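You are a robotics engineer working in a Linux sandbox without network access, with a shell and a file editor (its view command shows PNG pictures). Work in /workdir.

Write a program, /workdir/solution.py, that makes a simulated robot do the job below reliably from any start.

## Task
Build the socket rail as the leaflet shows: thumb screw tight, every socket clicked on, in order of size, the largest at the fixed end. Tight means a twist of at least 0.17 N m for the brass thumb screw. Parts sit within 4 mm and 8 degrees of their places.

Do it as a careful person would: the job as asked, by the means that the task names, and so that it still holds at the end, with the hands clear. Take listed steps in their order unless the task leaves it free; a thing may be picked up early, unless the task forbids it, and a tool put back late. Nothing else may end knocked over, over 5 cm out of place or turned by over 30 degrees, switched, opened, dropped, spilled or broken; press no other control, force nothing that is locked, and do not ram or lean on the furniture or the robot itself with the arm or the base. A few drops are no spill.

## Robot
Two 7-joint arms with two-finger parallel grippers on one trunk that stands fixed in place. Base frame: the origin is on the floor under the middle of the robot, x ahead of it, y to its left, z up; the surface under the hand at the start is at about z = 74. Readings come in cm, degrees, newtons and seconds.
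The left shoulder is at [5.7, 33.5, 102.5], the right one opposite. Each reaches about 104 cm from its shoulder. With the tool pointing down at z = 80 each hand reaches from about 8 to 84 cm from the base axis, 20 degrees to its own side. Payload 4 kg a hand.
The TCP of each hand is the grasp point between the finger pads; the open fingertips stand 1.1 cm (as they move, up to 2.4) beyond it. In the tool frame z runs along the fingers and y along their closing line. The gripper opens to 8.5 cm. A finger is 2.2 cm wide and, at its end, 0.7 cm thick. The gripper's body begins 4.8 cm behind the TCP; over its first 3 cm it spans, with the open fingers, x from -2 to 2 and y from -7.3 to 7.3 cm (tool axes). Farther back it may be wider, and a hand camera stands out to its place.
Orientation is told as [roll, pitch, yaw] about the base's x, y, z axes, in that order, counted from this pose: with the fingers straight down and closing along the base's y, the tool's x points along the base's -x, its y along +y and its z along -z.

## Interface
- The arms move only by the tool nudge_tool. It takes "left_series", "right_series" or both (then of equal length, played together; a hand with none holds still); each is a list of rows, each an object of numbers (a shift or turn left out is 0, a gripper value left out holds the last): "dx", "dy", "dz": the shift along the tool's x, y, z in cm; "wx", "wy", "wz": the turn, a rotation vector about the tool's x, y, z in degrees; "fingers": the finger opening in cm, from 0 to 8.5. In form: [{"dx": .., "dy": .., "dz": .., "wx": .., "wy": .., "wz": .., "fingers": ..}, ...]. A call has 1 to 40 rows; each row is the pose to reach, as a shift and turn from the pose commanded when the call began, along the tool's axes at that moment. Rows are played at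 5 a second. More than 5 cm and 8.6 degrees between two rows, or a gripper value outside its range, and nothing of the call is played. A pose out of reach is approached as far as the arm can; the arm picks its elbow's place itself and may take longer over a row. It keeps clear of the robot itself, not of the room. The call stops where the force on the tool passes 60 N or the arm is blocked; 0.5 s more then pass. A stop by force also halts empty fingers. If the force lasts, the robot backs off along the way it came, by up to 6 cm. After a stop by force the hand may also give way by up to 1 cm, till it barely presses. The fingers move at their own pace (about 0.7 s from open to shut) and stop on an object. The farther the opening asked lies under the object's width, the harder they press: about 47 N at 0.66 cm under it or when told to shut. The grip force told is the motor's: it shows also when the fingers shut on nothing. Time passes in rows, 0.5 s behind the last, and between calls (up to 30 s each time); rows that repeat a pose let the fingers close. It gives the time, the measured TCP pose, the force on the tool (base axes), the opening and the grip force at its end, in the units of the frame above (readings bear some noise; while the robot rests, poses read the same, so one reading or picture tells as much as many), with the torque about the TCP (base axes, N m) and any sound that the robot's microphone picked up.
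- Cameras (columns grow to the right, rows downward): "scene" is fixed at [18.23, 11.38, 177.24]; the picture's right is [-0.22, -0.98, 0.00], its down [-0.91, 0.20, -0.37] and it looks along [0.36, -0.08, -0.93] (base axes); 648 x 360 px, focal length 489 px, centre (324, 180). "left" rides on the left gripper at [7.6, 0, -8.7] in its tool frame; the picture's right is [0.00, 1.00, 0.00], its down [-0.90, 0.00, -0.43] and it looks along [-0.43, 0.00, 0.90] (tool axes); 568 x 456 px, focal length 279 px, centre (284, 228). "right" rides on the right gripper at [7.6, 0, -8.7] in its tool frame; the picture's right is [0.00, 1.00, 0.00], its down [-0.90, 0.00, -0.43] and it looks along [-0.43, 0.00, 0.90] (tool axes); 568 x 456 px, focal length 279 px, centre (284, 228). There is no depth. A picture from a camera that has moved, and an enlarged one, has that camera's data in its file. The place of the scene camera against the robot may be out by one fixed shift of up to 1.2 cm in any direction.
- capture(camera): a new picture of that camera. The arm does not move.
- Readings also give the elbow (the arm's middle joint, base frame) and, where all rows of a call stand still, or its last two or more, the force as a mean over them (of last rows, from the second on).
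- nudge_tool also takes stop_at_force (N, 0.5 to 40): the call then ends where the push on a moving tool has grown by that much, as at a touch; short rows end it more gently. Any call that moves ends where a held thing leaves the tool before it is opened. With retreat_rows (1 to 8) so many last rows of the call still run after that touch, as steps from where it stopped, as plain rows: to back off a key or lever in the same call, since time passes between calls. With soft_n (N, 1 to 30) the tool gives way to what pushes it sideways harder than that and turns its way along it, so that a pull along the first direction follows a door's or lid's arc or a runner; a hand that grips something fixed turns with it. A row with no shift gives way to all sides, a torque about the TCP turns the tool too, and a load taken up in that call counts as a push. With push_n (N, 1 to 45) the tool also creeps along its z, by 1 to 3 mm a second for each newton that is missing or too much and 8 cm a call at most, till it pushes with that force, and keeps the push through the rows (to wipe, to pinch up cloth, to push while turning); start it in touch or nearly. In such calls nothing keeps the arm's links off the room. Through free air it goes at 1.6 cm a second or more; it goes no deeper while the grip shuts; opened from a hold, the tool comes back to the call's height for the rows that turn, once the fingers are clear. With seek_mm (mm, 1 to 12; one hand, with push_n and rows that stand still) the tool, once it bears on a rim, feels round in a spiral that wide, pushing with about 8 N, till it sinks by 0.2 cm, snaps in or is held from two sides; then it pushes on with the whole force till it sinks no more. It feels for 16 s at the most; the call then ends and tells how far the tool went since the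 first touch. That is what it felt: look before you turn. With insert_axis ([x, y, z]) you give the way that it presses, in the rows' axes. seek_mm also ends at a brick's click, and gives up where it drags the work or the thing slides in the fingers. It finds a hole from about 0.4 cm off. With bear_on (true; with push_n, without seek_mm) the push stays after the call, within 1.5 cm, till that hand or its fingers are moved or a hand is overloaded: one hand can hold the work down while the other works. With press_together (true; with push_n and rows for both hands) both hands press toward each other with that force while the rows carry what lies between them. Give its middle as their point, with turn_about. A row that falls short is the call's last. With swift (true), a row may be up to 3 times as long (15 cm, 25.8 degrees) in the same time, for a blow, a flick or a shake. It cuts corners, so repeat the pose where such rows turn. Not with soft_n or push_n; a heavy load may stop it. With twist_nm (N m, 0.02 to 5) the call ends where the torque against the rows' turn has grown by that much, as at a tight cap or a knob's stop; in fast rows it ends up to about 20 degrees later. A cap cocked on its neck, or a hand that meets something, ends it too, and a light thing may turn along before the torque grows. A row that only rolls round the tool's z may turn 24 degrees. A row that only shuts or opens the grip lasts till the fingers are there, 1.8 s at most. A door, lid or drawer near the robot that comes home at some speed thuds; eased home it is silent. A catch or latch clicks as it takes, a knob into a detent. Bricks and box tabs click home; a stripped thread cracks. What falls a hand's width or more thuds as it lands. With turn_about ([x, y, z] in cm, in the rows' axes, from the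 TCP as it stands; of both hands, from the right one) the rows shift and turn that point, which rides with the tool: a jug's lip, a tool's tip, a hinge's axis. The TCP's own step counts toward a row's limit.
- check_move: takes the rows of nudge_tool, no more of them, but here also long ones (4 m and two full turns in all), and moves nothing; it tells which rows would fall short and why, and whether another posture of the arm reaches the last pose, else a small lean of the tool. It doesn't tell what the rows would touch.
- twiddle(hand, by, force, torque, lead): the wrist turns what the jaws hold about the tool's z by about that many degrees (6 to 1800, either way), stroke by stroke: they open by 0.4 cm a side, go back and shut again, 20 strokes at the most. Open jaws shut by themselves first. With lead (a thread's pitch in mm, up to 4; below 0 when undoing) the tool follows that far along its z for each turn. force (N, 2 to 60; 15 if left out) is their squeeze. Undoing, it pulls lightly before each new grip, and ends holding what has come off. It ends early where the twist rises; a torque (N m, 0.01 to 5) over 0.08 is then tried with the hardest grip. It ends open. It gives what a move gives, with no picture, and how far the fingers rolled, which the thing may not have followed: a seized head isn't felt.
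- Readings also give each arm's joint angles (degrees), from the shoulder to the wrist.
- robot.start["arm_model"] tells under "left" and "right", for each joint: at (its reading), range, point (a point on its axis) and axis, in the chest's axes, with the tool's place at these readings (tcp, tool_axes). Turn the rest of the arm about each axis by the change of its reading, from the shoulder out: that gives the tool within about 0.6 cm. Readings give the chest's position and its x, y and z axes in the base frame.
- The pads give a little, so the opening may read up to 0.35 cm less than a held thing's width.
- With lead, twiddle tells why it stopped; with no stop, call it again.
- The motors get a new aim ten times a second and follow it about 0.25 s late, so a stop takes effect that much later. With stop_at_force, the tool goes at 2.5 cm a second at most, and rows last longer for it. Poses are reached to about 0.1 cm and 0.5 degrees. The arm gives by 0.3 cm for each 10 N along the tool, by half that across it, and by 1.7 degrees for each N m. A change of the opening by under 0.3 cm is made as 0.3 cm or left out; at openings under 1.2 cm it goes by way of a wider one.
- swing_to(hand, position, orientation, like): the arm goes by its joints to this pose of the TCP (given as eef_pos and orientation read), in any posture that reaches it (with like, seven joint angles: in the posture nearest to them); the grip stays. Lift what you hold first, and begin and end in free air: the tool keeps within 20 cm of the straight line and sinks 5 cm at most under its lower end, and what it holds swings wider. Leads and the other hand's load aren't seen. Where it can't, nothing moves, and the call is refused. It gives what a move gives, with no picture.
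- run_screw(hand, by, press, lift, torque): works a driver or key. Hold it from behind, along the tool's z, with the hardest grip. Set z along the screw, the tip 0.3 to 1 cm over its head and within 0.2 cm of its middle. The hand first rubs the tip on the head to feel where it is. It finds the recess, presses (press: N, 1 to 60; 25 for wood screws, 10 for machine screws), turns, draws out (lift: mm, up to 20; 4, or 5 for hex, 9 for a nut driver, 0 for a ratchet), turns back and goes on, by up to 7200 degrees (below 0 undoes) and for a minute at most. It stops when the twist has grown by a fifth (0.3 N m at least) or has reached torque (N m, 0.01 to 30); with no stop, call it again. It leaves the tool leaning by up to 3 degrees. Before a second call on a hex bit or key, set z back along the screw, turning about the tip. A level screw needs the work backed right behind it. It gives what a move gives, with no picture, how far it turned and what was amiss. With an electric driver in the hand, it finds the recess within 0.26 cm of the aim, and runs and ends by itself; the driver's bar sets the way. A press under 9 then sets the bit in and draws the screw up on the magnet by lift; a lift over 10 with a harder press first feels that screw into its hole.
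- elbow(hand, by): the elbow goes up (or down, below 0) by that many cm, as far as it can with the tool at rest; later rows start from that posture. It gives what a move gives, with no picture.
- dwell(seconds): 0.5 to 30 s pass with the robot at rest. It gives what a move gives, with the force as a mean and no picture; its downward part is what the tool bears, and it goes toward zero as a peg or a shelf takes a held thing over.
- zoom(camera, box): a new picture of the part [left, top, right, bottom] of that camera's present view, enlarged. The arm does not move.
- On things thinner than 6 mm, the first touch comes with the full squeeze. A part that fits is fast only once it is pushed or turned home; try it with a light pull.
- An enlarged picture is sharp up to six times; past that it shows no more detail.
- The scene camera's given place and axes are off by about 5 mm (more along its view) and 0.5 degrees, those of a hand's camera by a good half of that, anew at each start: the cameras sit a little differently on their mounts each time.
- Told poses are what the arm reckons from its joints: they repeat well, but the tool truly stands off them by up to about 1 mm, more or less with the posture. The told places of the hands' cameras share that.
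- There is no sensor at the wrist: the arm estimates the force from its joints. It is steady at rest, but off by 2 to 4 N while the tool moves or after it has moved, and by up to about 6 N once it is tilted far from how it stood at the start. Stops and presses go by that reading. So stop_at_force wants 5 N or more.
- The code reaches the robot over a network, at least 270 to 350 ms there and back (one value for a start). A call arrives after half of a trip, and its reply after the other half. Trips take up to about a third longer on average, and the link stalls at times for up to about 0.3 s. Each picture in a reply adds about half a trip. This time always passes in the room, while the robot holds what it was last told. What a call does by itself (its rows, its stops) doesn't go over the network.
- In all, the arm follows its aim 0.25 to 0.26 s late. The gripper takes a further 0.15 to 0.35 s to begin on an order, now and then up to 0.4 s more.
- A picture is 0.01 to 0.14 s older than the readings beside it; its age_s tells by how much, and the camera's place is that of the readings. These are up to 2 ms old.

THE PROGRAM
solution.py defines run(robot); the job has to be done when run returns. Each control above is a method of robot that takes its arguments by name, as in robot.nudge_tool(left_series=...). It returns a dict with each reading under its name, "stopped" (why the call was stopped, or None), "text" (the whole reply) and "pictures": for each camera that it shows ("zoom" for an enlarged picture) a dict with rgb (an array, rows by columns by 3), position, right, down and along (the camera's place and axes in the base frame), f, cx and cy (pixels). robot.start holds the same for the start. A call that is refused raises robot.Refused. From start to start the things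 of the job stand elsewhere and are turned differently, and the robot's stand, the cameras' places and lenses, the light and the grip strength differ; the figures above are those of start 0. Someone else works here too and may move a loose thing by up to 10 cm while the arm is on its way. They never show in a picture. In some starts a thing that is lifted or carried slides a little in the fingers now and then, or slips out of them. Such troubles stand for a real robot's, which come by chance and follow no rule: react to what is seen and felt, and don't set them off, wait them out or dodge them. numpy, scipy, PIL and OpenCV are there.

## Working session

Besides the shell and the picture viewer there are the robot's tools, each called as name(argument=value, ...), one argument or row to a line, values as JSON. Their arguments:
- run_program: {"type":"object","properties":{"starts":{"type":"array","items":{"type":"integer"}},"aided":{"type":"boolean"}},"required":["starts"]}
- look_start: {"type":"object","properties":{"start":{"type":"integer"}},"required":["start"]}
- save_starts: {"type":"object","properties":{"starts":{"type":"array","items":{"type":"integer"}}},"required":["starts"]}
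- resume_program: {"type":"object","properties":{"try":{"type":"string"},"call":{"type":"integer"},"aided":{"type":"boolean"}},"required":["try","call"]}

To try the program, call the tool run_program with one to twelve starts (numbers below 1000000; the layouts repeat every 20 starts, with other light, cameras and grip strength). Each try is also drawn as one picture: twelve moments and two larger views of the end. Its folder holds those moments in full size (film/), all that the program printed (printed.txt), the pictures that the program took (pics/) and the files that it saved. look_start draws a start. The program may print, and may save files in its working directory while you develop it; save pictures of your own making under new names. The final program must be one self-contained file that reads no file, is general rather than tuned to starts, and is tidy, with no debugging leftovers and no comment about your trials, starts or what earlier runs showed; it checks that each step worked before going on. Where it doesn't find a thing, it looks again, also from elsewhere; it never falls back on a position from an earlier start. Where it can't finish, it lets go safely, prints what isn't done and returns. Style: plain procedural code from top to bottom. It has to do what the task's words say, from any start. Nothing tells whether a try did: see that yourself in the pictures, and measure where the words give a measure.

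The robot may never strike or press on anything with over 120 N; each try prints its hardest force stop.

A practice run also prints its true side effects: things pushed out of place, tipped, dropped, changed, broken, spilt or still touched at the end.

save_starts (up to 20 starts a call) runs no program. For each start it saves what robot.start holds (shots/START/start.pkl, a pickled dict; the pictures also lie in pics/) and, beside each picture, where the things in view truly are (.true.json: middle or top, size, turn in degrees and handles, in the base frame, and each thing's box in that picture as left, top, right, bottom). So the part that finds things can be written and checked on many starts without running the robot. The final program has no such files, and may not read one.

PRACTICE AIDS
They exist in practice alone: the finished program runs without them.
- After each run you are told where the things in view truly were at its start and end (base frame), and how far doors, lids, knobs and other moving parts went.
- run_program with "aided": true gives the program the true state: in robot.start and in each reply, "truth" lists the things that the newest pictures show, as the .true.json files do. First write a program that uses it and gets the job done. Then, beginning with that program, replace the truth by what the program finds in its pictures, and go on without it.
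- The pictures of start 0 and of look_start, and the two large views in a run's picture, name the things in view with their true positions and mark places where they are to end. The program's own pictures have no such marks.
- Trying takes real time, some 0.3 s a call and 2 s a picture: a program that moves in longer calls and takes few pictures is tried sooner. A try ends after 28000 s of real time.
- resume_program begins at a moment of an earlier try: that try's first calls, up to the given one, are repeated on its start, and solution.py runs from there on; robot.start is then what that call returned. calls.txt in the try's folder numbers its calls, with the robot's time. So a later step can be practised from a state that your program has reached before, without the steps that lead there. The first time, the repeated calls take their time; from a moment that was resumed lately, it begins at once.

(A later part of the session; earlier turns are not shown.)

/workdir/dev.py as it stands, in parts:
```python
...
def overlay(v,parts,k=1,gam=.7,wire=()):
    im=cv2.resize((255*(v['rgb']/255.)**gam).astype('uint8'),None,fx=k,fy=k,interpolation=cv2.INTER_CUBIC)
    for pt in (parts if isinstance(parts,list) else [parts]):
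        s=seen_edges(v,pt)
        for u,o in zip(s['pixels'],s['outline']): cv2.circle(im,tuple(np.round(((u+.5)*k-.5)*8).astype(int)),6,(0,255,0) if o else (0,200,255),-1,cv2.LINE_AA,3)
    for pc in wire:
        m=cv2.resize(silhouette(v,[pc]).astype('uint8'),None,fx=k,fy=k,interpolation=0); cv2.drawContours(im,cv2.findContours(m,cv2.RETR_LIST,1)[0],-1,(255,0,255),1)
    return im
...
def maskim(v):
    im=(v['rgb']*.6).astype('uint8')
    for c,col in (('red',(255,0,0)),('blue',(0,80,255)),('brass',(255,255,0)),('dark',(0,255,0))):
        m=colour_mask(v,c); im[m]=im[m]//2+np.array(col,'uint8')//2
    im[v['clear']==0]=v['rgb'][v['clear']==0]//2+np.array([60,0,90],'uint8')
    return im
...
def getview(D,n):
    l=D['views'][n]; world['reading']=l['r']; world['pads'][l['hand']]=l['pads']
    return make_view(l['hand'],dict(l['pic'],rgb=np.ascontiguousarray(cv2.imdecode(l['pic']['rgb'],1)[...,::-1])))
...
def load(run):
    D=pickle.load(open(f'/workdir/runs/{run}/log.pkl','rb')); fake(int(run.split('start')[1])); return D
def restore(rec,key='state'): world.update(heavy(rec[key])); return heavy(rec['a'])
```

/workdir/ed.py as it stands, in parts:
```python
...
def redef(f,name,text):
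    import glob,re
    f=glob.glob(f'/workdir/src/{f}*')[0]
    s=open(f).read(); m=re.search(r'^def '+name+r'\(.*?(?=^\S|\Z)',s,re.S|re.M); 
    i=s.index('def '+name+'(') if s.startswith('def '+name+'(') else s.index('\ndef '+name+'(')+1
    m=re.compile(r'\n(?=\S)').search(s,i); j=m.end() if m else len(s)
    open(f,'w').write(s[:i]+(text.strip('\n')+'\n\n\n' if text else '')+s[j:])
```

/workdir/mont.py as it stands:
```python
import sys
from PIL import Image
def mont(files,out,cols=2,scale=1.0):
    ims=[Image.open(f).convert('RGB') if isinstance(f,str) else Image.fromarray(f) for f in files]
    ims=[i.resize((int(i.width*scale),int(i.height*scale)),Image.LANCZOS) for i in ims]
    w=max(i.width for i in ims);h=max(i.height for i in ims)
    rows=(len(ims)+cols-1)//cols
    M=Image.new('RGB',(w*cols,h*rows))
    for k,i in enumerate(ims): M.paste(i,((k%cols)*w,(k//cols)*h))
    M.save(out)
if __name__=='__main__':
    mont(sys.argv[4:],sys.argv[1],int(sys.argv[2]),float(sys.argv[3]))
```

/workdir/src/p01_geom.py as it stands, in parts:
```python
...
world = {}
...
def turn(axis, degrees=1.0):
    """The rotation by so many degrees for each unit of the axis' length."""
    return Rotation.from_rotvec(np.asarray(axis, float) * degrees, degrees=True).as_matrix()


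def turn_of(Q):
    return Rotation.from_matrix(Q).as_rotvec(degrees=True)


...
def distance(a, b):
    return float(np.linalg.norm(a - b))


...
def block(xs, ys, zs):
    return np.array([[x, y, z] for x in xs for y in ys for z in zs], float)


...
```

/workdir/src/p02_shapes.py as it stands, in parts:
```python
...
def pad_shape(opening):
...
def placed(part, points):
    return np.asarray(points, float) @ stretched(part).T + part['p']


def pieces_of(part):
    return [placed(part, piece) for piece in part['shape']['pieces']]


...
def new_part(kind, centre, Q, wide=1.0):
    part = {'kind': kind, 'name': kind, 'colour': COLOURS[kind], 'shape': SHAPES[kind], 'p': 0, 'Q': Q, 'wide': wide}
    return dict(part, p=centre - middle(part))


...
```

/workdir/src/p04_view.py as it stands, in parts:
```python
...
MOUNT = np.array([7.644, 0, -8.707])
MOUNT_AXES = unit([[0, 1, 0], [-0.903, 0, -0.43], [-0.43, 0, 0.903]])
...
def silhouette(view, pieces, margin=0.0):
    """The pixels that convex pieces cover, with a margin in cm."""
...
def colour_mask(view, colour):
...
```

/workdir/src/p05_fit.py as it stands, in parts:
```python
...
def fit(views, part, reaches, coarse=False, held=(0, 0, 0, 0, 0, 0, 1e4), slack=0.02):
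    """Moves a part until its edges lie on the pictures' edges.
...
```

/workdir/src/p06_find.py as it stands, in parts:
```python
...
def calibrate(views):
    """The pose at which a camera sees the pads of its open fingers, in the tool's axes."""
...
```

```bash
cd /workdir && cat src/p11* src/p12* src/x_log.py
```

```text
# ---------------------------------------------------------------- the steps of the leaflet

def in_rail_axes(part):
    return relative(part, world['rail']['p'], world['rail']['Q'])


def on_track(part):
    """Whether a clip or the stop stands lengthwise on the loading block or in the slot."""
    local = in_rail_axes(part)
    x, y, z = local['p']
    return (part['kind'] in ('clip', 'stop') and -5.5 < x < RAIL_LENGTH and abs(y) < 0.7 and abs(z - RAIL_FLOOR) < 0.3
            and tilt_of(part) < 6 and abs(local['Q'][0, 0]) > 0.94)


def clear_rail(spared):
    """Takes whatever lies loose on the rail or on its loading block away."""
    for part in list(world['parts']):
        x, y, _ = np.vstack(pieces_of(in_rail_axes(part))).T
        if part['kind'] != 'lump' and not spared(part) and ((-7 < x) & (x < RAIL_LENGTH + 2) & (abs(y) < 2.3)).any():
            if any(part is other for other in world['parts']):
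                make_handy(part, hand_for(part['p']))


def confirm(hand, part, p):
    """Enters a loose part as mounted if it shows at the place p."""
    set_fingers(hand, 8.5)
    seen = refit(hand, dict(part, p=p))
    if not seen or distance(seen['p'], p) > 0.3:
        raise Setback(f'the {part["name"]} does not show at its place')
    forget(part)
    world['mounted'].append(seen)


def slide(hand, part, x, overrun):
    """Slides a part that is on the track to the place x along the rail."""
    rail = world['rail']
    along = rail['Q'][:, 0]
    width = 1.24 if part['kind'] == 'clip' else 2.4
    Q = pointing_down(heading(along) + 180 * (hand == 'right'))
    part.update(shape=SHAPES[part['kind'] + ' top'], Q=frame(Z, part['Q'][:, 1] * np.sign(part['Q'][:, 0] @ along)))
    p, Q = part['p'] + (1.35 + fingertip(width)) * Z, part['Q'] @ rail['Q'].T @ Q
    q, good = hover_postures(hand, p[None], Q[None], height_map(0.9))
    if not good[0]:
        raise Setback(f'the {hand} hand does not reach the {part["name"]}')
    hold = grasp(part, dict(relative(part, p, Q), hand=hand, width=width, opening=width + 1.3, posture=q[0]))
    level = carried(hold, *tool(hand))['p'][2] - rail['p'][2]
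    start = in_rail_axes(part)['p'][0]
    for station in [start] + [s for s in (2.5, 12, 22) if start < s < x - 2] + [x + overrun]:
        p, Q = tool_for(hold, dict(part, p=placed(rail, [station, 0, level]), Q=rail['Q']))
        if nudge(hand, p, Q, stop_at_force=15)['stopped']:
            break
    reached = in_rail_axes(carried(hold, *tool(hand)))['p'][0]
    if not overrun and abs(reached - x) < 0.4:
        settle(hand, p, Q)
    part.update(p=placed(rail, [reached, 0, RAIL_FLOOR]), Q=rail['Q'])
    world['place'] = middle(part)
    let_go(hand, width + 1.0)
    if abs(reached - x) > 0.3:
        raise Setback(f'the {part["name"]} stuck {x - reached:.1f} cm before its place')


def mount_runner(name):
    """Sets a clip or the stop on the loading block and slides it to its place."""
    rail = world['rail']
    along = rail['Q'][:, 0]
    clear_rail(lambda part: part['name'] == name and on_track(part))
    if not any(map(on_track, loose(name))):
        goal = {'spots': [placed(rail, [-3.1, 0, RAIL_FLOOR])], 'tilt': 0, 'along': along,
                'yaws': heading(along) + np.arange(0, 360, 90)}
        fetch(name, 'right', goal)
        set_down(goal)
    part = max(filter(on_track, loose(name)), key=lambda part: part['p'] @ along)
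    place = RAIL_LENGTH - CLIP_LENGTH * (len(world['mounted']) + 0.5) if name == 'clip' else THREAD_AT
    shoulder = world['arms']['right']['point'][1]
    farthest = max(x for x in range(35) if distance(placed(rail, x * X)[:2], shoulder[:2]) < 68)
    hand = 'right' if place < farthest else 'left'
    if hand == 'left' and in_rail_axes(part)['p'][0] < farthest - 6:
        slide('right', part, farthest - 3, 0)
    slide(hand, part, place, 0.25 * (name == 'clip'))
    confirm(hand, part, part['p'])


def mount_screw(name):
    """Drops the thumb screw through the stop into the thread, and turns it tight."""
    hand, stop = 'right', world['mounted'][-1]
    floor = stop['p']

    def in_stop(part):
        return part['name'] == name and distance(part['p'], floor) < 0.8 and tilt_of(part) < 12

    clear_rail(in_stop)
    if not any(map(in_stop, loose(name))):
        goal = {'spots': [floor], 'tilt': 0, 'yaws': range(0, 360, 15), 'leans': (-47, 5)}
        fetch(name, hand, goal)
        p, Q = carry_to(goal)
        screw = carried(world['held'], p, Q)
        world['place'] = middle(screw)
        refit_held(hand)
        axis = carried(world['held'], *tool(hand))['Q'][:, 2]
        upright = turn(unit(np.cross(axis, Z)), angle(axis, Z)) @ tool(hand)[1]
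        p = floor + (HEIGHTS['stop'] + 0.3) * Z - upright @ world['held']['p']
        nudge(hand, p + Z, upright, stop_at_force=10)
        settle(hand, p, upright)
        command('nudge_tool', **{hand + '_series': [{'dz': 0}] * 3}, push_n=8, seek_mm=4, insert_axis=(-Z @ upright).tolist())
        screw = carried(world['held'], *tool(hand))
        if not in_stop(screw):
            raise Setback('the screw did not go into the stop')
        world['parts'].insert(0, dict(screw, p=floor, Q=np.eye(3)))
        let_go(hand, 4.0)
    screw = next(filter(in_stop, loose(name)))
    Q = pointing_down(heading(world['rail']['Q'][:, 0]) + 180)
    p = screw['p'] + (3.25 + fingertip(2.44)) * Z
    q, good = hover_postures(hand, p[None], Q[None], height_map(0.9))
    if not good[0]:
        raise Setback('the hand does not reach the screw')
    grasp(screw, dict(relative(screw, p, Q), hand=hand, width=2.44, opening=3.8, posture=q[0]))
    tight = 0
    for _ in range(6):
        reply = command('twiddle', hand=hand, by=900, force=20, torque=0.3, lead=1)
        tight = tight + 1 if 'torque asked for' in reply['text'] else 0
        if tight == 2:
            break
    let_go(hand, 4.0)
    if tight < 2:
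        raise Setback('the screw does not come tight')
    screw.update(p=floor - THREAD_DEPTH * Z, Q=np.eye(3))
    confirm(hand, screw, screw['p'])


def push(hand, force, degrees=0.0, about=(0, 0, 0)):
    """Pushes along the tool's z, turning about the vertical through a point of the tool."""
    axis = Z @ tool(hand)[1]
    rows = [dict(zip(('wx', 'wy', 'wz'), (axis * degrees * share).tolist())) for share in (0.5, 1, 1, 1, 1)]
    command('nudge_tool', **{hand + '_series': rows}, push_n=force, turn_about=list(map(float, about)))


def press(hand, home):
    """Pushes harder and harder till the socket clicks. The tool is to end at the height home."""
    for force in (20, 30, 38, 45):
        if not world['clicked'] and tool(hand)[0][2] > home - 0.6:
            push(hand, force)
    nudge(hand, tool(hand)[0] + 0.03 * max(0, reading(hand, 'ft_force')[2]) * Z)


def set_on_stud(hand, index, yaw):
    """Lowers the held socket on its stud, turns it until the square drops in, and presses it down."""
    for _ in range(3):
        clip = world['mounted'][index]
        Q = pointing_down(yaw)
        over = placed(clip, (PLATE_TOP + 5) * Z) - Q @ world['held']['p']
        go(hand, over - 3.0 * Q[:, 0], Q)
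        clip = world['mounted'][index] = refit(hand, clip, world['mounted'][10:] + [carried(world['held'], *tool(hand))]) or clip
        seat = placed(clip, PLATE_TOP * Z)
        nudge(hand, over + 5 * world['rail']['Q'][:, 1], Q)
        refit_held(hand)
        hold = world['held']
        if angle(hold['Q'][:, 2], -Z) > 12:
            raise Setback(f'the {hold["name"]} has turned in the fingers')
        socket = dict(hold, p=seat + 1.7 * Z, Q=frame(Z, pointing_down(yaw - 40) @ hold['Q'][:, 1]))
        p, Q = tool_for(hold, socket)
        nudge(hand, p + 3.3 * Z, Q)
        nudge(hand, p, Q, stop_at_force=10)
        settle(hand, p, Q)
        world['clicked'] = False
        nudge(hand, p - 1.2 * Z, Q, step=0.3, stop_at_force=6)
        first = None
        for degrees in [0] + [6] * 16:
            push(hand, 8, degrees, hold['p'])
            height = tool(hand)[0][2] - p[2] + 1.7
            first = height if first is None else first
            if height < max(0.8, min(first, 1.9) - 0.22):
                socket = carried(hold, *tool(hand))
                world['parts'].insert(0, dict(socket, p=np.r_[socket['p'][:2], seat[2]], Q=np.eye(3)))
                world['held'] = None
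                push(hand, 10, -degrees / 2, hold['p'])
                press(hand, p[2] - 1.7)
                return let_go(hand, hold['width'] + 0.6)
        nudge(hand, tool(hand)[0] + 4 * Z)
    raise Setback(f'the {world["held"]["name"]} does not drop over its stud')


def press_rim(hand, socket, seat, yaw):
    """Presses a socket that stands on its stud down with the fingertips."""
    opening = 2 * SOCKET_RADIUS * socket['wide'] - 0.9
    top, Q = seat + (HEIGHTS['socket'] + fingertip(opening)) * Z, pointing_down(yaw)
    set_fingers(hand, opening)
    nudge(hand, top + 1.5 * Z, Q, stop_at_force=10)
    settle(hand, top + 1.5 * Z, Q)
    nudge(hand, top, Q, step=0.3, stop_at_force=8)
    press(hand, top[2])
    nudge(hand, top + 6 * Z, Q)


def mount_socket(name):
    """Sets a socket on its stud and presses it down until it clicks."""
    index = len(world['mounted']) - 10
    seat = placed(world['mounted'][index], PLATE_TOP * Z)
    hand = 'left' if seat[1] > -6 else 'right'
    yaw = heading(world['rail']['Q'][:, 0]) + 180 * (hand == 'right')
    width = SOCKET_WIDTHS[index]

    def on_stud(part):
        return part['name'] == name and distance(part['p'], seat) < 0.9 and tilt_of(part) < 8

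    clear_rail(on_stud)
    if not any(map(on_stud, loose(name))):
        fetch(name, hand, {'spots': [seat], 'tilt': 0, 'yaws': [yaw], 'leans': (-5, 5), 'pad spots': [(0, 0.5)],
                           'grips': [(2.9 * Z, y, width, 0) for y in ALL_ROUND]})
        world['place'] = seat + 2 * Z
        set_on_stud(hand, index, yaw)
    else:
        make_way_for(hand)
        go(hand, seat + 11 * Z, pointing_down(yaw))
    socket = loose(name)[0]
    seat = np.r_[socket['p'][:2], seat[2]]
    if not world['clicked']:
        press_rim(hand, socket, seat, yaw)
    if not world['clicked']:
        raise Setback(f'the {name} did not click home')
    confirm(hand, socket, seat)


# ---------------------------------------------------------------- the job

def make_safe():
    """Sets down what is held and draws the working hand up from the bench."""
    if world['held']:
        hand = world['held']['hand']
        try:
            nudge(hand, tool(hand)[0] + 4 * Z, stop_at_force=20)
            part = carried(world['held'], *tool(hand))
            set_down(free_ground(hand, part, 0 if tilt_of(part) < 45 and part['kind'] != 'screw' else 90))
        except Setback:
            if world['held']:
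                nudge(hand, tool(hand)[0] - 15 * Z, stop_at_force=6)
            world['held'] = None
    for hand in HANDS:
        if tool(hand)[0][2] < BOARD_HEIGHT + 9:
            let_go(hand, reading(hand, 'grip_width') + 0.8)


def attempt(name):
    """Tries a step of the leaflet until it is done or keeps failing; tells whether it is done."""
    mount = {'clip': mount_runner, 'stop': mount_runner, 'screw': mount_screw}.get(name, mount_socket)
    world.update(refused=[], clicked=False)
    setbacks = []
    while len(setbacks) < 12 and max(Counter(setbacks).values(), default=0) < 5:
        try:
            if setbacks:
                make_safe()
                look_at(world['place'])
            if setbacks or all(part['name'] != name for part in world['parts']):
                take_stock()
            mount(name)
            return True
        except Setback as setback:
            setbacks.append(str(setback))
            print(f'{name}: {setback}')
    return False


def run(robot):
    world.clear()
    world.update(robot=robot, reading=robot.start, rail=None, parts=[], mounted=[], held=None, refused=[], clicked=False,
                 arms={hand: make_arm(robot.start, hand) for hand in HANDS},
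                 pads={hand: {'p': np.zeros(3), 'Q': np.eye(3)} for hand in HANDS})
    world['parked'] = {hand: reading(hand, 'joint angles') for hand in HANDS}
    try:
        for hand in HANDS:
            make_way_for(hand)
            calibrate_camera(hand)
        locate_rail()
        world['place'] = world['rail']['p']
        for name in STEPS:
            if not attempt(name):
                break
        make_safe()
        for hand in HANDS:
            make_way_for(hand)
    except Setback as setback:
        print(setback)
    left = STEPS[len(world['mounted']):]
    print('Not mounted: ' + ', '.join(left) if left else 'The socket rail is built.')


import pickle as _pk, time as _tm, traceback as _tb
np.set_printoptions(precision=2,suppress=True,linewidth=170)
_LOG=[]; _NOTES=[]; _TXT=[]; _DEPTH=[0]
def _say(*a): _TXT.append(' '*_DEPTH[0]+' '.join(map(str,a)))
def _light(p):
    if isinstance(p,dict): return {k:_light(v) for k,v in p.items() if k not in('views','rgb','soft','maps','clear') and (k!='shape' or p.get('kind')=='lump')}|({'shape_name':next((n for n in SHAPES if SHAPES[n] is p['shape']),None)} if 'shape' in p else {})
    if isinstance(p,(list,tuple)): return [_light(x) for x in p]
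    if callable(p): return None
    return p
def _state(): return _light({k:v for k,v in world.items() if k in('rail','parts','mounted','held','parked','pads','place')})|{'reading':{k:x for k,x in world['reading'].items() if k not in('pictures','text','truth','arm_model')}}
def _d(x):
    if isinstance(x,dict) and 'kind' in x: return f"<{x['name']} {middle(x)} t{angle(x['Q'][:,2],Z):.0f} m{x.get('match',0):.2f}/{x.get('detail',0):.2f}"+(f" {x['hand']} w{x['width']:.2f} o{x['opening']:.1f} c{x.get('cost',0):.1f}" if 'hand' in x else '')+'>'
    if isinstance(x,dict): return '{tilt %s}'%x['tilt'] if 'tilt' in x else '{}'
    if isinstance(x,np.ndarray) and x.ndim==2: return 'Q'
    if isinstance(x,(list,tuple)): return '['+' '.join(map(_d,x[:3]))+']'
    return '' if callable(x) else str(x)
_mv=make_view
def make_view(hand,picture):
    v=_mv(hand,picture)
    pic=dict(picture); pic['rgb']=cv2.imencode('.jpg',picture['rgb'][...,::-1],[1,96,cv2.IMWRITE_JPEG_SAMPLING_FACTOR,cv2.IMWRITE_JPEG_SAMPLING_FACTOR_444])[1]
    v['n']=len(_LOG); _say('view',v['n'])
    _LOG.append(dict(hand=hand,pic=pic,r={k:x for k,x in world['reading'].items() if k not in('pictures','text','truth','arm_model')},pads={k:world['pads'][hand][k] for k in 'pQ'}))
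    return v
_WALL={}; _cmd=command; _N=[0]
def command(name,**k):
    _N[0]+=1; t0=_tm.time(); s0=world['reading']['time']
    try: return _cmd(name,**k)
    except Setback as e:
        _say(f'#{_N[0]} SETBACK',e,{a:np.round(b,1) for a,b in k.items() if a in('position','like')},*[reading(h,'joint angles') for h in HANDS]); raise
    finally:
        key=name+('+push' if 'push_n' in k else ''); _WALL[key]=_WALL.get(key,0)+np.array([1,_tm.time()-t0,world['reading']['time']-s0])
        r=world['reading']; h=k.get('hand') or ('left' if 'left_series' in k else 'right')
        if name not in('zoom','capture') and (name!='swing_to' or r.get('stopped') or 'heard' in r['text']):
            ex=[l[:110] for l in r['text'].split('\n') if any(w in l for w in('heard','stopped','rolled','went since'))]
            _say(f'#{_N[0]}',name[:5],h[0],{a:b for a,b in k.items() if a in('stop_at_force','push_n','seek_mm')} or '',reading(h,'eef_pos'),reading(h,'orientation'),'F',reading(h,'ft_force'),'Mz',reading(h,'moment')[2],'w',reading(h,'grip_width'),*ex)
def _wrap(name):
    f=globals()[name]
    def g(*a,**k):
        _say(f'> {name} #{_N[0]}',*map(_d,a)); _DEPTH[0]+=1; rec=dict(f=name,a=_light(a) if name!='survey' else None,v0=len(_LOG),n=_N[0],state=_state()); _NOTES.append(rec); t=_tm.process_time()
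        try:
            r=f(*a,**k); rec['r']=_light(r); rec['after']=_state()
            if name=='refit_held': _say('= held',_d(world['held']),world['held']['p'],'axis',world['held']['Q'][:,2],'was',rec['state']['held']['p'],rec['state']['held']['Q'][:,2])
            elif name=='look_at': _say('=',*[_d(p) for p in world['parts'] if distance(middle(p)[:2],a[0][:2])<6])
            elif name=='locate_rail': _say('= rail',world['rail']['p'],heading(world['rail']['Q'][:,0]),world['rail']['match'],world['rail']['give'])
            elif name=='refit': _say('=',_d(r),r and r['p']-a[1]['p'])
            elif name in('plan_grip',): _say('=',_d(r),'%.1fs'%(_tm.process_time()-t))
            return r
        except Setback as e: rec['e']=str(e); _say('!!',e); raise
        finally: _DEPTH[0]-=1; rec['v1']=len(_LOG)
    globals()[name]=g
for _n in 'look_at survey take_stock locate_rail refit refit_held plan_grip grasp set_down make_handy slide mount_runner mount_screw mount_socket set_on_stud make_safe confirm press_rim'.split(): _wrap(_n)
_run=run
def run(robot):
    try: _run(robot)
    except Exception: print(_tb.format_exc()[-900:])
    finally:
        _pk.dump(dict(views=_LOG,notes=_NOTES),open('log.pkl','wb')); open('trace.txt','w').write('\n'.join(_TXT)+'\n')
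        print('calls',_N[0],'views',len(_LOG),'cpu',round(_tm.process_time()),{k:v.round().tolist() for k,v in _WALL.items()})
```

```bash
cd /workdir && cat t28.py dev.py ed.py && cat t24.py t25.py && ls runs && nproc
```

```text
exec(open('dev.py').read())
ims=[]
for run in sys.argv[1:]:
    D=load(run)
    for k in range(0,6,2):
        V=[getview(D,k+i) for i in (0,1)]
        pads=calibrate(V); print(run,k,pads['p'],turn_of(pads['Q']),'%.2f'%pads['match'])
        if k!=2: ims.append(np.hstack([overlay(dict(v,eye=MOUNT,axes=MOUNT_AXES,clear=np.ones_like(v['clear'])),pads,1,.6) for v in V]))
im=np.vstack([np.hstack(ims[i:i+2]) for i in range(0,len(ims),2)])
cv2.imwrite('o.png',cv2.resize(im,None,fx=.75,fy=.75,interpolation=cv2.INTER_AREA)[...,::-1])
import pickle,glob,json,time,os,sys
for f in sorted(glob.glob('/workdir/src/p[0-9]*.py')): exec(compile(open(f).read(),f,'exec'))
from mont import mont
np.set_printoptions(precision=2,suppress=True,linewidth=170)
def overlay(v,parts,k=1,gam=.7,wire=()):
    im=cv2.resize((255*(v['rgb']/255.)**gam).astype('uint8'),None,fx=k,fy=k,interpolation=cv2.INTER_CUBIC)
    for pt in (parts if isinstance(parts,list) else [parts]):
        s=seen_edges(v,pt)
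        for u,o in zip(s['pixels'],s['outline']): cv2.circle(im,tuple(np.round(((u+.5)*k-.5)*8).astype(int)),6,(0,255,0) if o else (0,200,255),-1,cv2.LINE_AA,3)
    for pc in wire:
        m=cv2.resize(silhouette(v,[pc]).astype('uint8'),None,fx=k,fy=k,interpolation=0); cv2.drawContours(im,cv2.findContours(m,cv2.RETR_LIST,1)[0],-1,(255,0,255),1)
    return im
def truth_of(s):
    T={}
    for f in glob.glob(f'/workdir/shots/{s%20}/pics/*.true.json'):
        for t in json.load(open(f))['things']: T[tuple(t['centre'])]=t
    return list(T.values())
class FakeRobot:
    Refused=RuntimeError
def fake(s):
    R=FakeRobot(); R.start=pickle.load(open(f'/workdir/shots/{s%20}/start.pkl','rb'))
    world.clear(); world.update(robot=R,reading=R.start,arms={h:make_arm(R.start,h) for h in HANDS},pads={h:dict(p=np.zeros(3),Q=np.eye(3)) for h in HANDS},parts=[],mounted=[],held=None,rail=None,refused=[],clicked=False); world['parked']={h:reading(h,'joint angles') for h in HANDS}
def lview(l):
    world['reading']=l['r']; return make_view(l['hand'],l['pic'])
def maskim(v):
    im=(v['rgb']*.6).astype('uint8')
    for c,col in (('red',(255,0,0)),('blue',(0,80,255)),('brass',(255,255,0)),('dark',(0,255,0))):
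        m=colour_mask(v,c); im[m]=im[m]//2+np.array(col,'uint8')//2
    im[v['clear']==0]=v['rgb'][v['clear']==0]//2+np.array([60,0,90],'uint8')
    return im
def desc(p): return f"{p['kind']:6s} {middle(p)} tilt {tilt_of(p):4.0f} d {2.8*p.get('wide',1):.2f} m {p.get('match',0):.2f} {p.get('detail',0):.2f} {'' if p.get('legible',True) else 'ILLEGIBLE'}"
def compare(s,parts,verbose=True):
    T=truth_of(s); out=[]
    for p in parts:
        t=min(T,key=lambda t:np.linalg.norm(middle(p)-t['centre'])); d=np.linalg.norm(middle(p)-t['centre'])
        bad=p['kind']=='lump' or (d<2 and (p['kind'] not in t['name'] or d>.5 or abs(t['tilt']-tilt_of(p))>15)) or p.get('match',0)<.65
        if verbose or bad: print('  ','BAD' if bad else '   ',desc(p),*(('|',t['name'][:12],round(d,2),t['tilt']) if d<2 else ()))
    print('  counts',{k:sum(p['kind']==k for p in parts) for k in list(COLOURS)+['lump']})
def loadlog(run):
    D=pickle.load(open(f'/workdir/runs/{run}/log.pkl','rb')); s=int(run.split('start')[1]); fake(s)
    for n in D['notes']:
        if n[0]=='rail': world['rail']=dict(p=n[1],Q=n[2],shape=SHAPES['rail'],colour=None)
    return D,s
def getview(D,n):
    l=D['views'][n]; world['reading']=l['r']; world['pads'][l['hand']]=l['pads']
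    return make_view(l['hand'],dict(l['pic'],rgb=np.ascontiguousarray(cv2.imdecode(l['pic']['rgb'],1)[...,::-1])))
def heavy(p):
    if isinstance(p,dict):
        p={k:heavy(v) for k,v in p.items()}
        if p.get('shape_name'): p['shape']=SHAPES[p['shape_name']]
        return p
    return [heavy(x) for x in p] if isinstance(p,list) else p
def load(run):
    D=pickle.load(open(f'/workdir/runs/{run}/log.pkl','rb')); fake(int(run.split('start')[1])); return D
def restore(rec,key='state'): world.update(heavy(rec[key])); return heavy(rec['a'])
def sub(f,a,b):
    import glob
    f=glob.glob(f'/workdir/src/{f}*')[0]
    s=open(f).read(); assert s.count(a)==1,(f,a,s.count(a)); open(f,'w').write(s.replace(a,b))
def redef(f,name,text):
    import glob,re
    f=glob.glob(f'/workdir/src/{f}*')[0]
    s=open(f).read(); m=re.search(r'^def '+name+r'\(.*?(?=^\S|\Z)',s,re.S|re.M); 
    i=s.index('def '+name+'(') if s.startswith('def '+name+'(') else s.index('\ndef '+name+'(')+1
    m=re.compile(r'\n(?=\S)').search(s,i); j=m.end() if m else len(s)
    open(f,'w').write(s[:i]+(text.strip('\n')+'\n\n\n' if text else '')+s[j:])
exec(open('dev.py').read())
ims=[]
for run in sys.argv[1:]:
    D=load(run); n=0
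    for r in D['notes']:
        if r['f']=='confirm' and r['a'][1]['kind']=='socket':
            a=restore(r); v=getview(D,r['v0']); pt=dict(a[1],p=a[2])
            held = (0.01, 0.01, 0.3, 1e3, 1e3, 1e3, 1e4)
            S=[fit([v], dict(pt,colour=c), NARROWING, held=held, slack=0.001) for c in ('dark',None)]
            print(run,pt['name'],[('%.2f'%s['match'],s['p']-pt['p']) for s in S],r.get('e',''))
            if 'e' in r and n<2: n+=1; ims.append(np.hstack([overlay(v,pt,1,.5),overlay(v,S[1],1,.5)]))
cv2.imwrite('o.png',cv2.resize(np.vstack(ims),None,fx=.8,fy=.8,interpolation=cv2.INTER_AREA)[...,::-1])
exec(open('dev.py').read())
def rf(view,part,colour):
    held = (0.01, 0.01, 0.3, 1e3, 1e3, 0.01 if part['kind'] != 'socket' else 1e3, 1e4)
    s=fit([view], dict(part,colour=colour), [0.4, 0.3, 0.25, 0.2, 0.15, 0.1, 0.08, 0.06], held=held, slack=0.001)
    return '%.2f/%.2f'%(s['match'],distance(s['p'],part['p']))
for run in ('013_start0','013_start1'):
    D=load(run)
    for r in D['notes']:
        if r['f']=='confirm':
            a=restore(r); v=getview(D,r['v0']); pt=a[1]; al=world['rail']['Q'][:,0]
            print(pt['name'],rf(v,pt,pt['colour']),rf(v,pt,None),'| false',rf(v,dict(pt,p=pt['p']-3.8*al),pt['colour']),rf(v,dict(pt,p=pt['p']-3.8*al),None),'raised',rf(v,dict(pt,p=pt['p']+.6*Z),None))
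        if r['f']=='refit' and len(r['a'])>2:
            a=restore(r); v=getview(D,r['v0']); pt=a[1]
            so=new_part('socket',placed(pt,3.1*Z),np.eye(3),world['held']['wide'])
            v['clear'] *= ~silhouette(v, [piece for other in a[2] for piece in pieces_of(other)], 0.1)
            print('    stud',rf(v,pt,'red'),rf(v,pt,None),'false socket',rf(v,so,'dark'),rf(v,so,None))
002_start0
003_start0
004_start0
005_start0
006_start0
007_start0
007_start1
007_start2
007_start3
007_start4
007_start5
007_start6
007_start7
007_start8
007_start9
008_start0
009_start0
010_start0
011_start0
012_start10
012_start11
012_start12
012_start19
013_start0
013_start1
014_start22
014_start23
014_start24
014_start25
014_start26
014_start39
015_start39
2
```

```bash
cd /workdir && cat > t29.py <<'E'
exec(open('dev.py').read())
def calibrate2(views,off=np.zeros(3),rot=np.zeros(3)):
    views = [dict(view, eye=MOUNT+off, axes=MOUNT_AXES@turn(rot), clear=np.ones_like(view['clear'])) for view in views]
    pads = {'Q': np.eye(3), 'colour': None, 'shape': pad_shape(8.52)}
    tries = [dict(pads, p=shift) for shift in block((-0.7, 0, 0.7), (-0.4, 0, 0.4), (-0.9, -0.3, 0.3, 0.9))]
    for count, reaches, firm in ((8, [0.4, 0.3, 0.3, 0.2, 0.2, 0.1], 3), (1, [0.2, 0.15, 0.1, 0.1, 0.05, 0.05], 0.3), (1, [0.05, 0.04, 0.03, 0.03], 0)):
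        tries = [fit(views, t, reaches, held=(0, 0, 0, firm, firm, firm, 1e4), slack=1e-4) for t in tries]
        tries = sorted(tries, key=lambda t: -t['match'])[:count]
    return tries[0]
for run in sys.argv[1:]:
    D=load(run)
    seen=set()
    for k in range(0,8,2):
        if k+1>=len(D['views']): break
        h=D['views'][k]['hand']
        if h in seen or D['views'][k]['pic']['f']<600: continue
        seen.add(h)
        V=[getview(D,k+i) for i in (0,1)]
        t=time.time(); a=calibrate(V); t1=time.time(); b=calibrate2(V); t2=time.time()
        print(run,h,a['p'],turn_of(a['Q']),'%.2f'%a['match'],'|',b['p'],turn_of(b['Q']),'%.2f'%b['match'],'%.1f %.1f'%(t1-t,t2-t1))
E
python3 t29.py 012_start10 012_start11 012_start12 012_start19 013_start0 013_start1 014_start22 014_start23 014_start24 014_start25 014_start26 014_start39 2>&1 | tail -40
```

```text
012_start10 left [ 0.13 -0.13 -0.02] [-0.12  0.03 -0.02] 0.77 | [ 0.13 -0.13 -0.02] [-0.12  0.04 -0.02] 0.77 0.2 0.6
012_start10 right [-0.06 -0.23  0.24] [ 0.1  -0.15  0.03] 0.76 | [-0.06 -0.23  0.24] [ 0.1  -0.15  0.03] 0.76 0.2 0.5
012_start11 left [ 0.05 -0.18  0.2 ] [ 0.03 -0.11  0.23] 0.78 | [ 0.05 -0.18  0.2 ] [ 0.03 -0.11  0.23] 0.78 0.2 0.5
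012_start11 right [-0.19 -0.04  0.07] [ 0.   -0.21 -0.01] 0.76 | [-0.19 -0.04  0.07] [-0.   -0.21 -0.01] 0.76 0.2 0.5
012_start12 left [ 0.21  0.11 -0.51] [-0.1  -0.33 -0.02] 0.83 | [ 0.21  0.11 -0.51] [-0.1  -0.33 -0.02] 0.83 0.2 0.4
012_start12 right [ 0.54  0.07 -0.61] [-0.12  0.16  0.09] 0.86 | [ 0.54  0.07 -0.61] [-0.13  0.16  0.09] 0.85 0.2 0.5
012_start19 left [0.05 0.24 0.28] [-0.07 -0.18 -0.17] 0.76 | [0.05 0.24 0.28] [-0.07 -0.18 -0.17] 0.76 0.2 0.5
012_start19 right [ 0.03 -0.17 -0.11] [-0.06 -0.06  0.03] 0.84 | [ 0.03 -0.17 -0.11] [-0.06 -0.06  0.03] 0.84 0.2 0.7
013_start0 left [ 0.   -0.03  0.24] [-0.16  0.14 -0.03] 0.80 | [ 0.   -0.03  0.24] [-0.16  0.14 -0.03] 0.79 0.2 0.5
013_start0 right [-0.25  0.05  0.67] [ 0.21 -0.09 -0.01] 0.69 | [-0.25  0.04  0.68] [ 0.21 -0.09 -0.04] 0.74 0.2 0.5
013_start1 left [-0.16  0.16 -0.14] [ 0.   -0.1  -0.06] 0.77 | [-0.16  0.16 -0.14] [ 0.   -0.09 -0.06] 0.76 0.2 0.5
013_start1 right [ 0.43 -0.15 -0.18] [ 0.19 -0.03  0.2 ] 0.81 | [ 0.43 -0.15 -0.18] [ 0.19 -0.03  0.2 ] 0.81 0.2 0.6
014_start22 left [ 0.29  0.2  -0.64] [-0.27  0.07 -0.06] 0.84 | [ 0.29  0.2  -0.64] [-0.27  0.07 -0.06] 0.84 0.3 0.5
014_start22 right [ 0.48 -0.05 -0.48] [ 0.01  0.24 -0.05] 0.90 | [ 0.48 -0.05 -0.48] [ 0.    0.24 -0.06] 0.90 0.3 0.5
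014_start23 left [0.04 0.21 0.36] [ 0.04  0.28 -0.04] 0.53 | [0.04 0.2  0.74] [ 0.06  0.17 -0.22] 0.75 0.2 0.5
014_start24 left [ 0.06  0.19 -0.11] [0.06 0.07 0.03] 0.77 | [ 0.06  0.19 -0.11] [0.06 0.07 0.03] 0.77 0.2 0.5
014_start24 right [-0.18  0.25  0.19] [-0.07 -0.19 -0.16] 0.80 | [-0.18  0.25  0.19] [-0.07 -0.2  -0.16] 0.80 0.2 0.5
014_start25 left [-0.02 -0.21 -0.08] [-0.27  0.22 -0.07] 0.78 | [-0.02 -0.21 -0.08] [-0.27  0.21 -0.07] 0.78 0.2 0.5
014_start25 right [ 0.4  -0.01 -0.03] [ 0.1   0.2  -0.15] 0.53 | [ 0.4  -0.01 -0.65] [ 0.07  0.16 -0.15] 0.85 0.2 0.5
014_start26 left [-0.28 -0.33  0.69] [-0.25  0.31 -0.35] 0.58 | [-0.29 -0.31  0.77] [-0.39  0.14  0.04] 0.74 0.2 0.5
014_start39 left [ 0.42 -0.05  0.02] [ 0.17  0.03 -0.09] 0.78 | [ 0.42 -0.05  0.02] [ 0.17  0.03 -0.09] 0.78 0.2 0.4
014_start39 right [ 0.25  0.16 -0.06] [-0.05 -0.24 -0.32] 0.80 | [ 0.25  0.16 -0.06] [-0.06 -0.25 -0.32] 0.80 0.2 0.5
```

```bash
cd /workdir && python3 - <<'E'
from ed import *
redef('p06','calibrate','''
def calibrate(views):
    """The pose at which a camera sees the pads of its open fingers, in the tool's axes."""
    views = [dict(view, eye=MOUNT, axes=MOUNT_AXES, clear=np.ones_like(view['clear'])) for view in views]
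    pads = {'Q': np.eye(3), 'colour': None, 'shape': pad_shape(8.52)}
    tries = [dict(pads, p=shift) for shift in block(np.linspace(-0.9, 0.9, 4), (-0.45, 0, 0.45), np.linspace(-1.35, 1.35, 7))]
    for reaches, firm, kept in (([0.4, 0.3, 0.3, 0.2, 0.2, 0.1], 3, 12), ([0.2, 0.15, 0.1, 0.1, 0.05, 0.05], 0.3, 3),
                                ([0.05, 0.04, 0.03, 0.03], 0, 1)):
        tries = [fit(views, start, reaches, held=(0, 0, 0, firm, firm, firm, 1e4), slack=1e-4) for start in tries]
        tries = sorted(tries, key=lambda t: -t['match'])[:kept]
    return tries[0]
''')
E
cat > t29.py <<'E'
exec(open('dev.py').read())
rng=np.random.default_rng(0); M0=MOUNT.copy()
for run in sys.argv[1:]:
    D=load(run)
    seen=set()
    for k in range(0,8,2):
        if k+1>=len(D['views']): break
        h=D['views'][k]['hand']
        if h in seen or D['views'][k]['pic']['f']<600: continue
        seen.add(h); MOUNT=M0
        V=[getview(D,k+i) for i in (0,1)]
        t=time.time(); a=calibrate(V); t1=time.time(); out=[]
        for _ in range(4):
            off=rng.normal(size=3)*[.5,.35,.7]-a['p']; MOUNT=M0+off
            b=calibrate(V); out.append('%.2f/%.2f'%(distance(b['p']-off,a['p']),b['match']))
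        print(run,h,a['p'],turn_of(a['Q']),'%.2f'%a['match'],'%.1f'%(t1-t),*out)
E
python3 t29.py 012_start10 012_start11 012_start12 012_start19 013_start0 013_start1 014_start22 014_start23 014_start24 014_start25 014_start26 014_start39 2>&1 | tail -40
```

```text
012_start10 left [ 0.13 -0.13 -0.02] [-0.12  0.03 -0.02] 0.77 1.2 0.00/0.77 0.00/0.77 0.00/0.77 0.00/0.77
012_start10 right [-0.06 -0.23  0.24] [ 0.1  -0.15  0.03] 0.76 1.0 0.00/0.76 0.00/0.76 0.00/0.76 0.00/0.76
012_start11 left [ 0.05 -0.18  0.2 ] [ 0.03 -0.11  0.23] 0.78 1.0 0.00/0.78 0.00/0.78 0.00/0.78 0.00/0.78
012_start11 right [-0.19 -0.04  0.07] [-0.   -0.2  -0.01] 0.76 1.0 0.00/0.76 0.00/0.76 0.00/0.76 0.00/0.76
012_start12 left [ 0.21  0.11 -0.51] [-0.1  -0.33 -0.02] 0.83 1.3 0.00/0.83 0.00/0.83 0.00/0.83 0.00/0.83
012_start12 right [ 0.55  0.07 -0.61] [-0.12  0.16  0.09] 0.86 1.0 0.00/0.85 0.00/0.86 0.00/0.85 0.00/0.86
012_start19 left [0.05 0.24 0.28] [-0.07 -0.18 -0.17] 0.76 1.0 0.00/0.76 0.00/0.76 0.00/0.76 0.00/0.76
012_start19 right [ 0.03 -0.17 -0.11] [-0.06 -0.06  0.03] 0.84 1.5 0.00/0.84 0.00/0.84 0.00/0.84 0.00/0.84
013_start0 left [ 0.   -0.03  0.24] [-0.15  0.14 -0.03] 0.80 1.0 0.00/0.80 0.00/0.80 0.00/0.80 0.00/0.80
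013_start0 right [-0.25  0.04  0.68] [ 0.21 -0.09 -0.04] 0.74 1.0 0.00/0.74 0.00/0.74 0.00/0.74 0.00/0.74
013_start1 left [-0.16  0.16 -0.14] [ 0.   -0.1  -0.06] 0.77 1.0 0.00/0.77 0.00/0.77 0.00/0.77 0.00/0.76
013_start1 right [ 0.43 -0.15 -0.18] [ 0.19 -0.03  0.2 ] 0.81 1.0 0.00/0.81 0.00/0.81 0.00/0.81 0.00/0.81
014_start22 left [ 0.29  0.2  -0.64] [-0.27  0.07 -0.06] 0.84 1.1 0.00/0.84 0.00/0.84 0.00/0.84 0.00/0.84
014_start22 right [ 0.48 -0.05 -0.48] [ 0.01  0.24 -0.05] 0.90 0.9 0.00/0.90 0.00/0.90 0.00/0.90 0.00/0.90
014_start23 left [0.04 0.2  0.74] [ 0.07  0.17 -0.22] 0.75 0.9 0.00/0.75 0.00/0.75 0.00/0.75 0.67/0.42
014_start24 left [ 0.06  0.19 -0.11] [0.06 0.07 0.04] 0.77 0.9 0.00/0.77 0.00/0.77 0.00/0.77 0.00/0.77
014_start24 right [-0.18  0.25  0.19] [-0.07 -0.19 -0.16] 0.81 0.9 0.00/0.80 0.00/0.80 0.00/0.80 0.00/0.80
014_start25 left [-0.02 -0.21 -0.08] [-0.27  0.22 -0.07] 0.78 0.9 0.00/0.78 0.00/0.78 0.00/0.78 0.00/0.78
014_start25 right [ 0.4  -0.01 -0.65] [ 0.06  0.15 -0.15] 0.85 0.9 0.00/0.85 0.94/0.45 0.00/0.85 0.00/0.85
014_start26 left [-0.29 -0.31  0.77] [-0.39  0.13  0.03] 0.75 0.9 0.00/0.74 0.00/0.74 0.00/0.74 1.72/0.31
014_start39 left [ 0.42 -0.05  0.02] [ 0.17  0.03 -0.09] 0.78 0.9 0.00/0.78 0.00/0.78 2.16/0.38 0.00/0.78
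014_start39 right [ 0.25  0.16 -0.06] [-0.06 -0.25 -0.32] 0.80 1.0 0.00/0.80 0.00/0.80 0.58/0.38 0.00/0.80
```

```bash
cd /workdir && python3 t24.py 014_start24 014_start25 014_start39 014_start22 2>&1 | cut -c1-200
```

```text
014_start24 socket 24 [('0.68', array([0.06, 0.02, 0.  ])), ('0.76', array([0.06, 0.01, 0.  ]))] 
014_start24 socket 22 [('0.45', array([-0.06, -0.02,  0.  ])), ('0.75', array([-0.06, -0.03,  0.  ]))] 
014_start24 socket 21 [('0.44', array([-0.03,  0.06,  0.  ])), ('0.62', array([-0.03,  0.05,  0.  ]))] 
014_start24 socket 19 [('0.54', array([ 0.02, -0.08, -0.  ])), ('0.80', array([ 0.01, -0.09, -0.  ]))] 
014_start24 socket 17 [('0.59', array([-0.01, -0.08,  0.  ])), ('0.71', array([-0.01, -0.08,  0.  ]))] 
014_start24 socket 15 [('0.48', array([-0.01,  0.01,  0.  ])), ('0.68', array([-0.02,  0.01,  0.  ]))] 
014_start24 socket 13 [('0.62', array([-0.06, -0.03,  0.  ])), ('0.75', array([-0.06, -0.03,  0.  ]))] 
014_start24 socket 10 [('0.42', array([-0.04, -0.11, -0.  ])), ('0.47', array([-0.06, -0.  ,  0.  ]))] the socket 10 does not show at its place
014_start25 socket 24 [('0.61', array([-0.03, -0.08,  0.  ])), ('0.83', array([-0.03, -0.08,  0.  ]))] 
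014_start25 socket 22 [('0.38', array([ 0.12, -0.07, -0.  ])), ('0.65', array([ 0.11, -0.1 , -0.  ]))] 
014_start25 socket 21 [('0.41', array([ 0.02, -0.03, -0.  ])), ('0.65', array([ 0.01, -0.04, -0.  ]))] 
014_start25 socket 19 [('0.54', array([ 0.01, -0.11, -0.  ])), ('0.78', array([ 0.01, -0.12, -0.  ]))] 
014_start25 socket 17 [('0.54', array([-0.05, -0.11, -0.  ])), ('0.75', array([-0.05, -0.12,  0.  ]))] 
014_start25 socket 15 [('0.34', array([ 0.05, -0.15, -0.  ])), ('0.70', array([ 0.05, -0.16, -0.  ]))] 
014_start25 socket 13 [('0.55', array([-0.02, -0.06,  0.  ])), ('0.75', array([-0.02, -0.07,  0.  ]))] 
014_start25 socket 10 [('0.44', array([0.01, 0.02, 0.  ])), ('0.48', array([0.01, 0.01, 0.  ]))] the socket 10 does not show at its place
014_start25 socket 10 [('0.41', array([0.03, 0.01, 0.  ])), ('0.47', array([0.02, 0.  , 0.  ]))] the socket 10 does not show at its place
014_start25 socket 10 [('0.41', array([0.03, 0.01, 0.  ])), ('0.45', array([0.03, 0.01, 0.  ]))] the socket 10 does not show at its place
014_start25 socket 10 [('0.41', array([0.02, 0.  , 0.  ])), ('0.46', array([ 0.02, -0.  ,  0.  ]))] the socket 10 does not show at its place
014_start25 socket 10 [('0.41', array([0.02, 0.01, 0.  ])), ('0.45', array([0.01, 0.01, 0.  ]))] the socket 10 does not show at its place
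014_start39 socket 24 [('0.66', array([ 0.02,  0.  , -0.  ])), ('0.74', array([ 0.02,  0.  , -0.  ]))] 
014_start39 socket 22 [('0.60', array([-0.08,  0.06,  0.  ])), ('0.90', array([-0.08,  0.06,  0.  ]))] 
014_start39 socket 21 [('0.61', array([-0.07, -0.02,  0.  ])), ('0.85', array([-0.07, -0.02,  0.  ]))] 
014_start39 socket 19 [('0.55', array([-0.04, -0.06, -0.  ])), ('0.78', array([-0.04, -0.07, -0.  ]))] 
014_start39 socket 17 [('0.69', array([-0.07,  0.01,  0.  ])), ('0.87', array([-0.08,  0.01,  0.  ]))] 
014_start39 socket 15 [('0.29', array([ 0.08, -0.15, -0.  ])), ('0.39', array([ 0.07, -0.15, -0.  ]))] the socket 15 does not show at its place
014_start22 socket 24 [('0.49', array([-0.08,  0.03,  0.  ])), ('0.77', array([-0.07,  0.03,  0.  ]))] 
014_start22 socket 22 [('0.50', array([-0.  , -0.05,  0.  ])), ('0.68', array([ 0.  , -0.05,  0.  ]))] 
014_start22 socket 21 [('0.40', array([-0.04,  0.04,  0.  ])), ('0.70', array([-0.05,  0.03,  0.  ]))] 
014_start22 socket 19 [('0.53', array([ 0.  , -0.06, -0.  ])), ('0.79', array([-0.  , -0.06,  0.  ]))] 
014_start22 socket 17 [('0.40', array([0.02, 0.1 , 0.  ])), ('0.72', array([0.01, 0.1 , 0.  ]))] 
014_start22 socket 15 [('0.48', array([0.06, 0.02, 0.  ])), ('0.61', array([0.05, 0.02, 0.  ]))] 
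014_start22 socket 13 [('0.70', array([-0.06, -0.01,  0.  ])), ('0.73', array([-0.06, -0.01,  0.  ]))] 
014_start22 socket 10 [('0.62', array([ 0.08, -0.2 ,  0.  ])), ('0.64', array([ 0.08, -0.2 ,  0.  ]))] 
```

```bash
cd /workdir && cat > t30.py <<'E'
exec(open('dev.py').read())
def cover(view,part):
    inside = silhouette(view, pieces_of(part)) & (view['clear'] > 0)
    return colour_mask(view, part['colour'])[inside].mean() if inside.any() else 0
ims=[]
for run in sys.argv[1:]:
    D=load(run); n=0; out=[]; neg=[]
    for r in D['notes']:
        if r['f']=='confirm' and r['a'][1]['kind']=='socket':
            a=restore(r); v=getview(D,r['v0']); pt=dict(a[1],p=a[2])
            out.append('%.2f'%cover(v,pt))
            if 'e' in r and n<1: n+=1; ims.append(np.hstack([overlay(v,pt,1,.5),maskim(v)]))
        if r['f']=='refit' and len(r['a'])>2:
            a=restore(r); v=getview(D,r['v0']); pt=a[1]
            so=new_part('socket',placed(pt,3.1*Z),np.eye(3),world['held']['wide'])
            v['clear'] *= ~silhouette(v, [piece for other in a[2] for piece in pieces_of(other)], 0.1)
            neg.append('%.2f'%cover(v,so))
    print(run,*out,'| absent',*neg)
cv2.imwrite('o.png',cv2.resize(np.vstack(ims),None,fx=.8,fy=.8,interpolation=cv2.INTER_AREA)[...,::-1])
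E
python3 t30.py 014_start24 014_start25 014_start39 014_start22 013_start0 013_start1
```

```text
014_start24 0.95 0.82 0.81 0.86 0.93 0.97 0.92 0.95 | absent 0.27 0.04 0.05 0.03 0.02 0.02 0.03 0.01 0.02 0.02 0.01
014_start25 0.90 0.85 0.87 0.93 0.82 0.80 0.84 0.96 0.94 0.93 0.93 0.94 | absent 0.24 0.07 0.07 0.05 0.05 0.06 0.05 0.02 0.02 0.00 0.01 0.04
014_start39 0.95 0.91 0.79 0.76 0.82 0.77 | absent 0.22 0.02 0.01 0.02 0.02 0.00
014_start22 0.81 0.84 0.86 0.82 0.74 0.83 0.94 0.89 | absent 0.25 0.09 0.09 0.08 0.05 0.02 0.00 0.05
013_start0 0.00 0.00 0.00 0.00 0.00 0.00 0.00 | absent 0.24 0.01 0.01 0.01 0.01 0.00 0.00
013_start1 0.00 0.00 0.00 0.00 0.00 0.00 | absent 0.26 0.08 0.09 0.10 0.06 0.03
```

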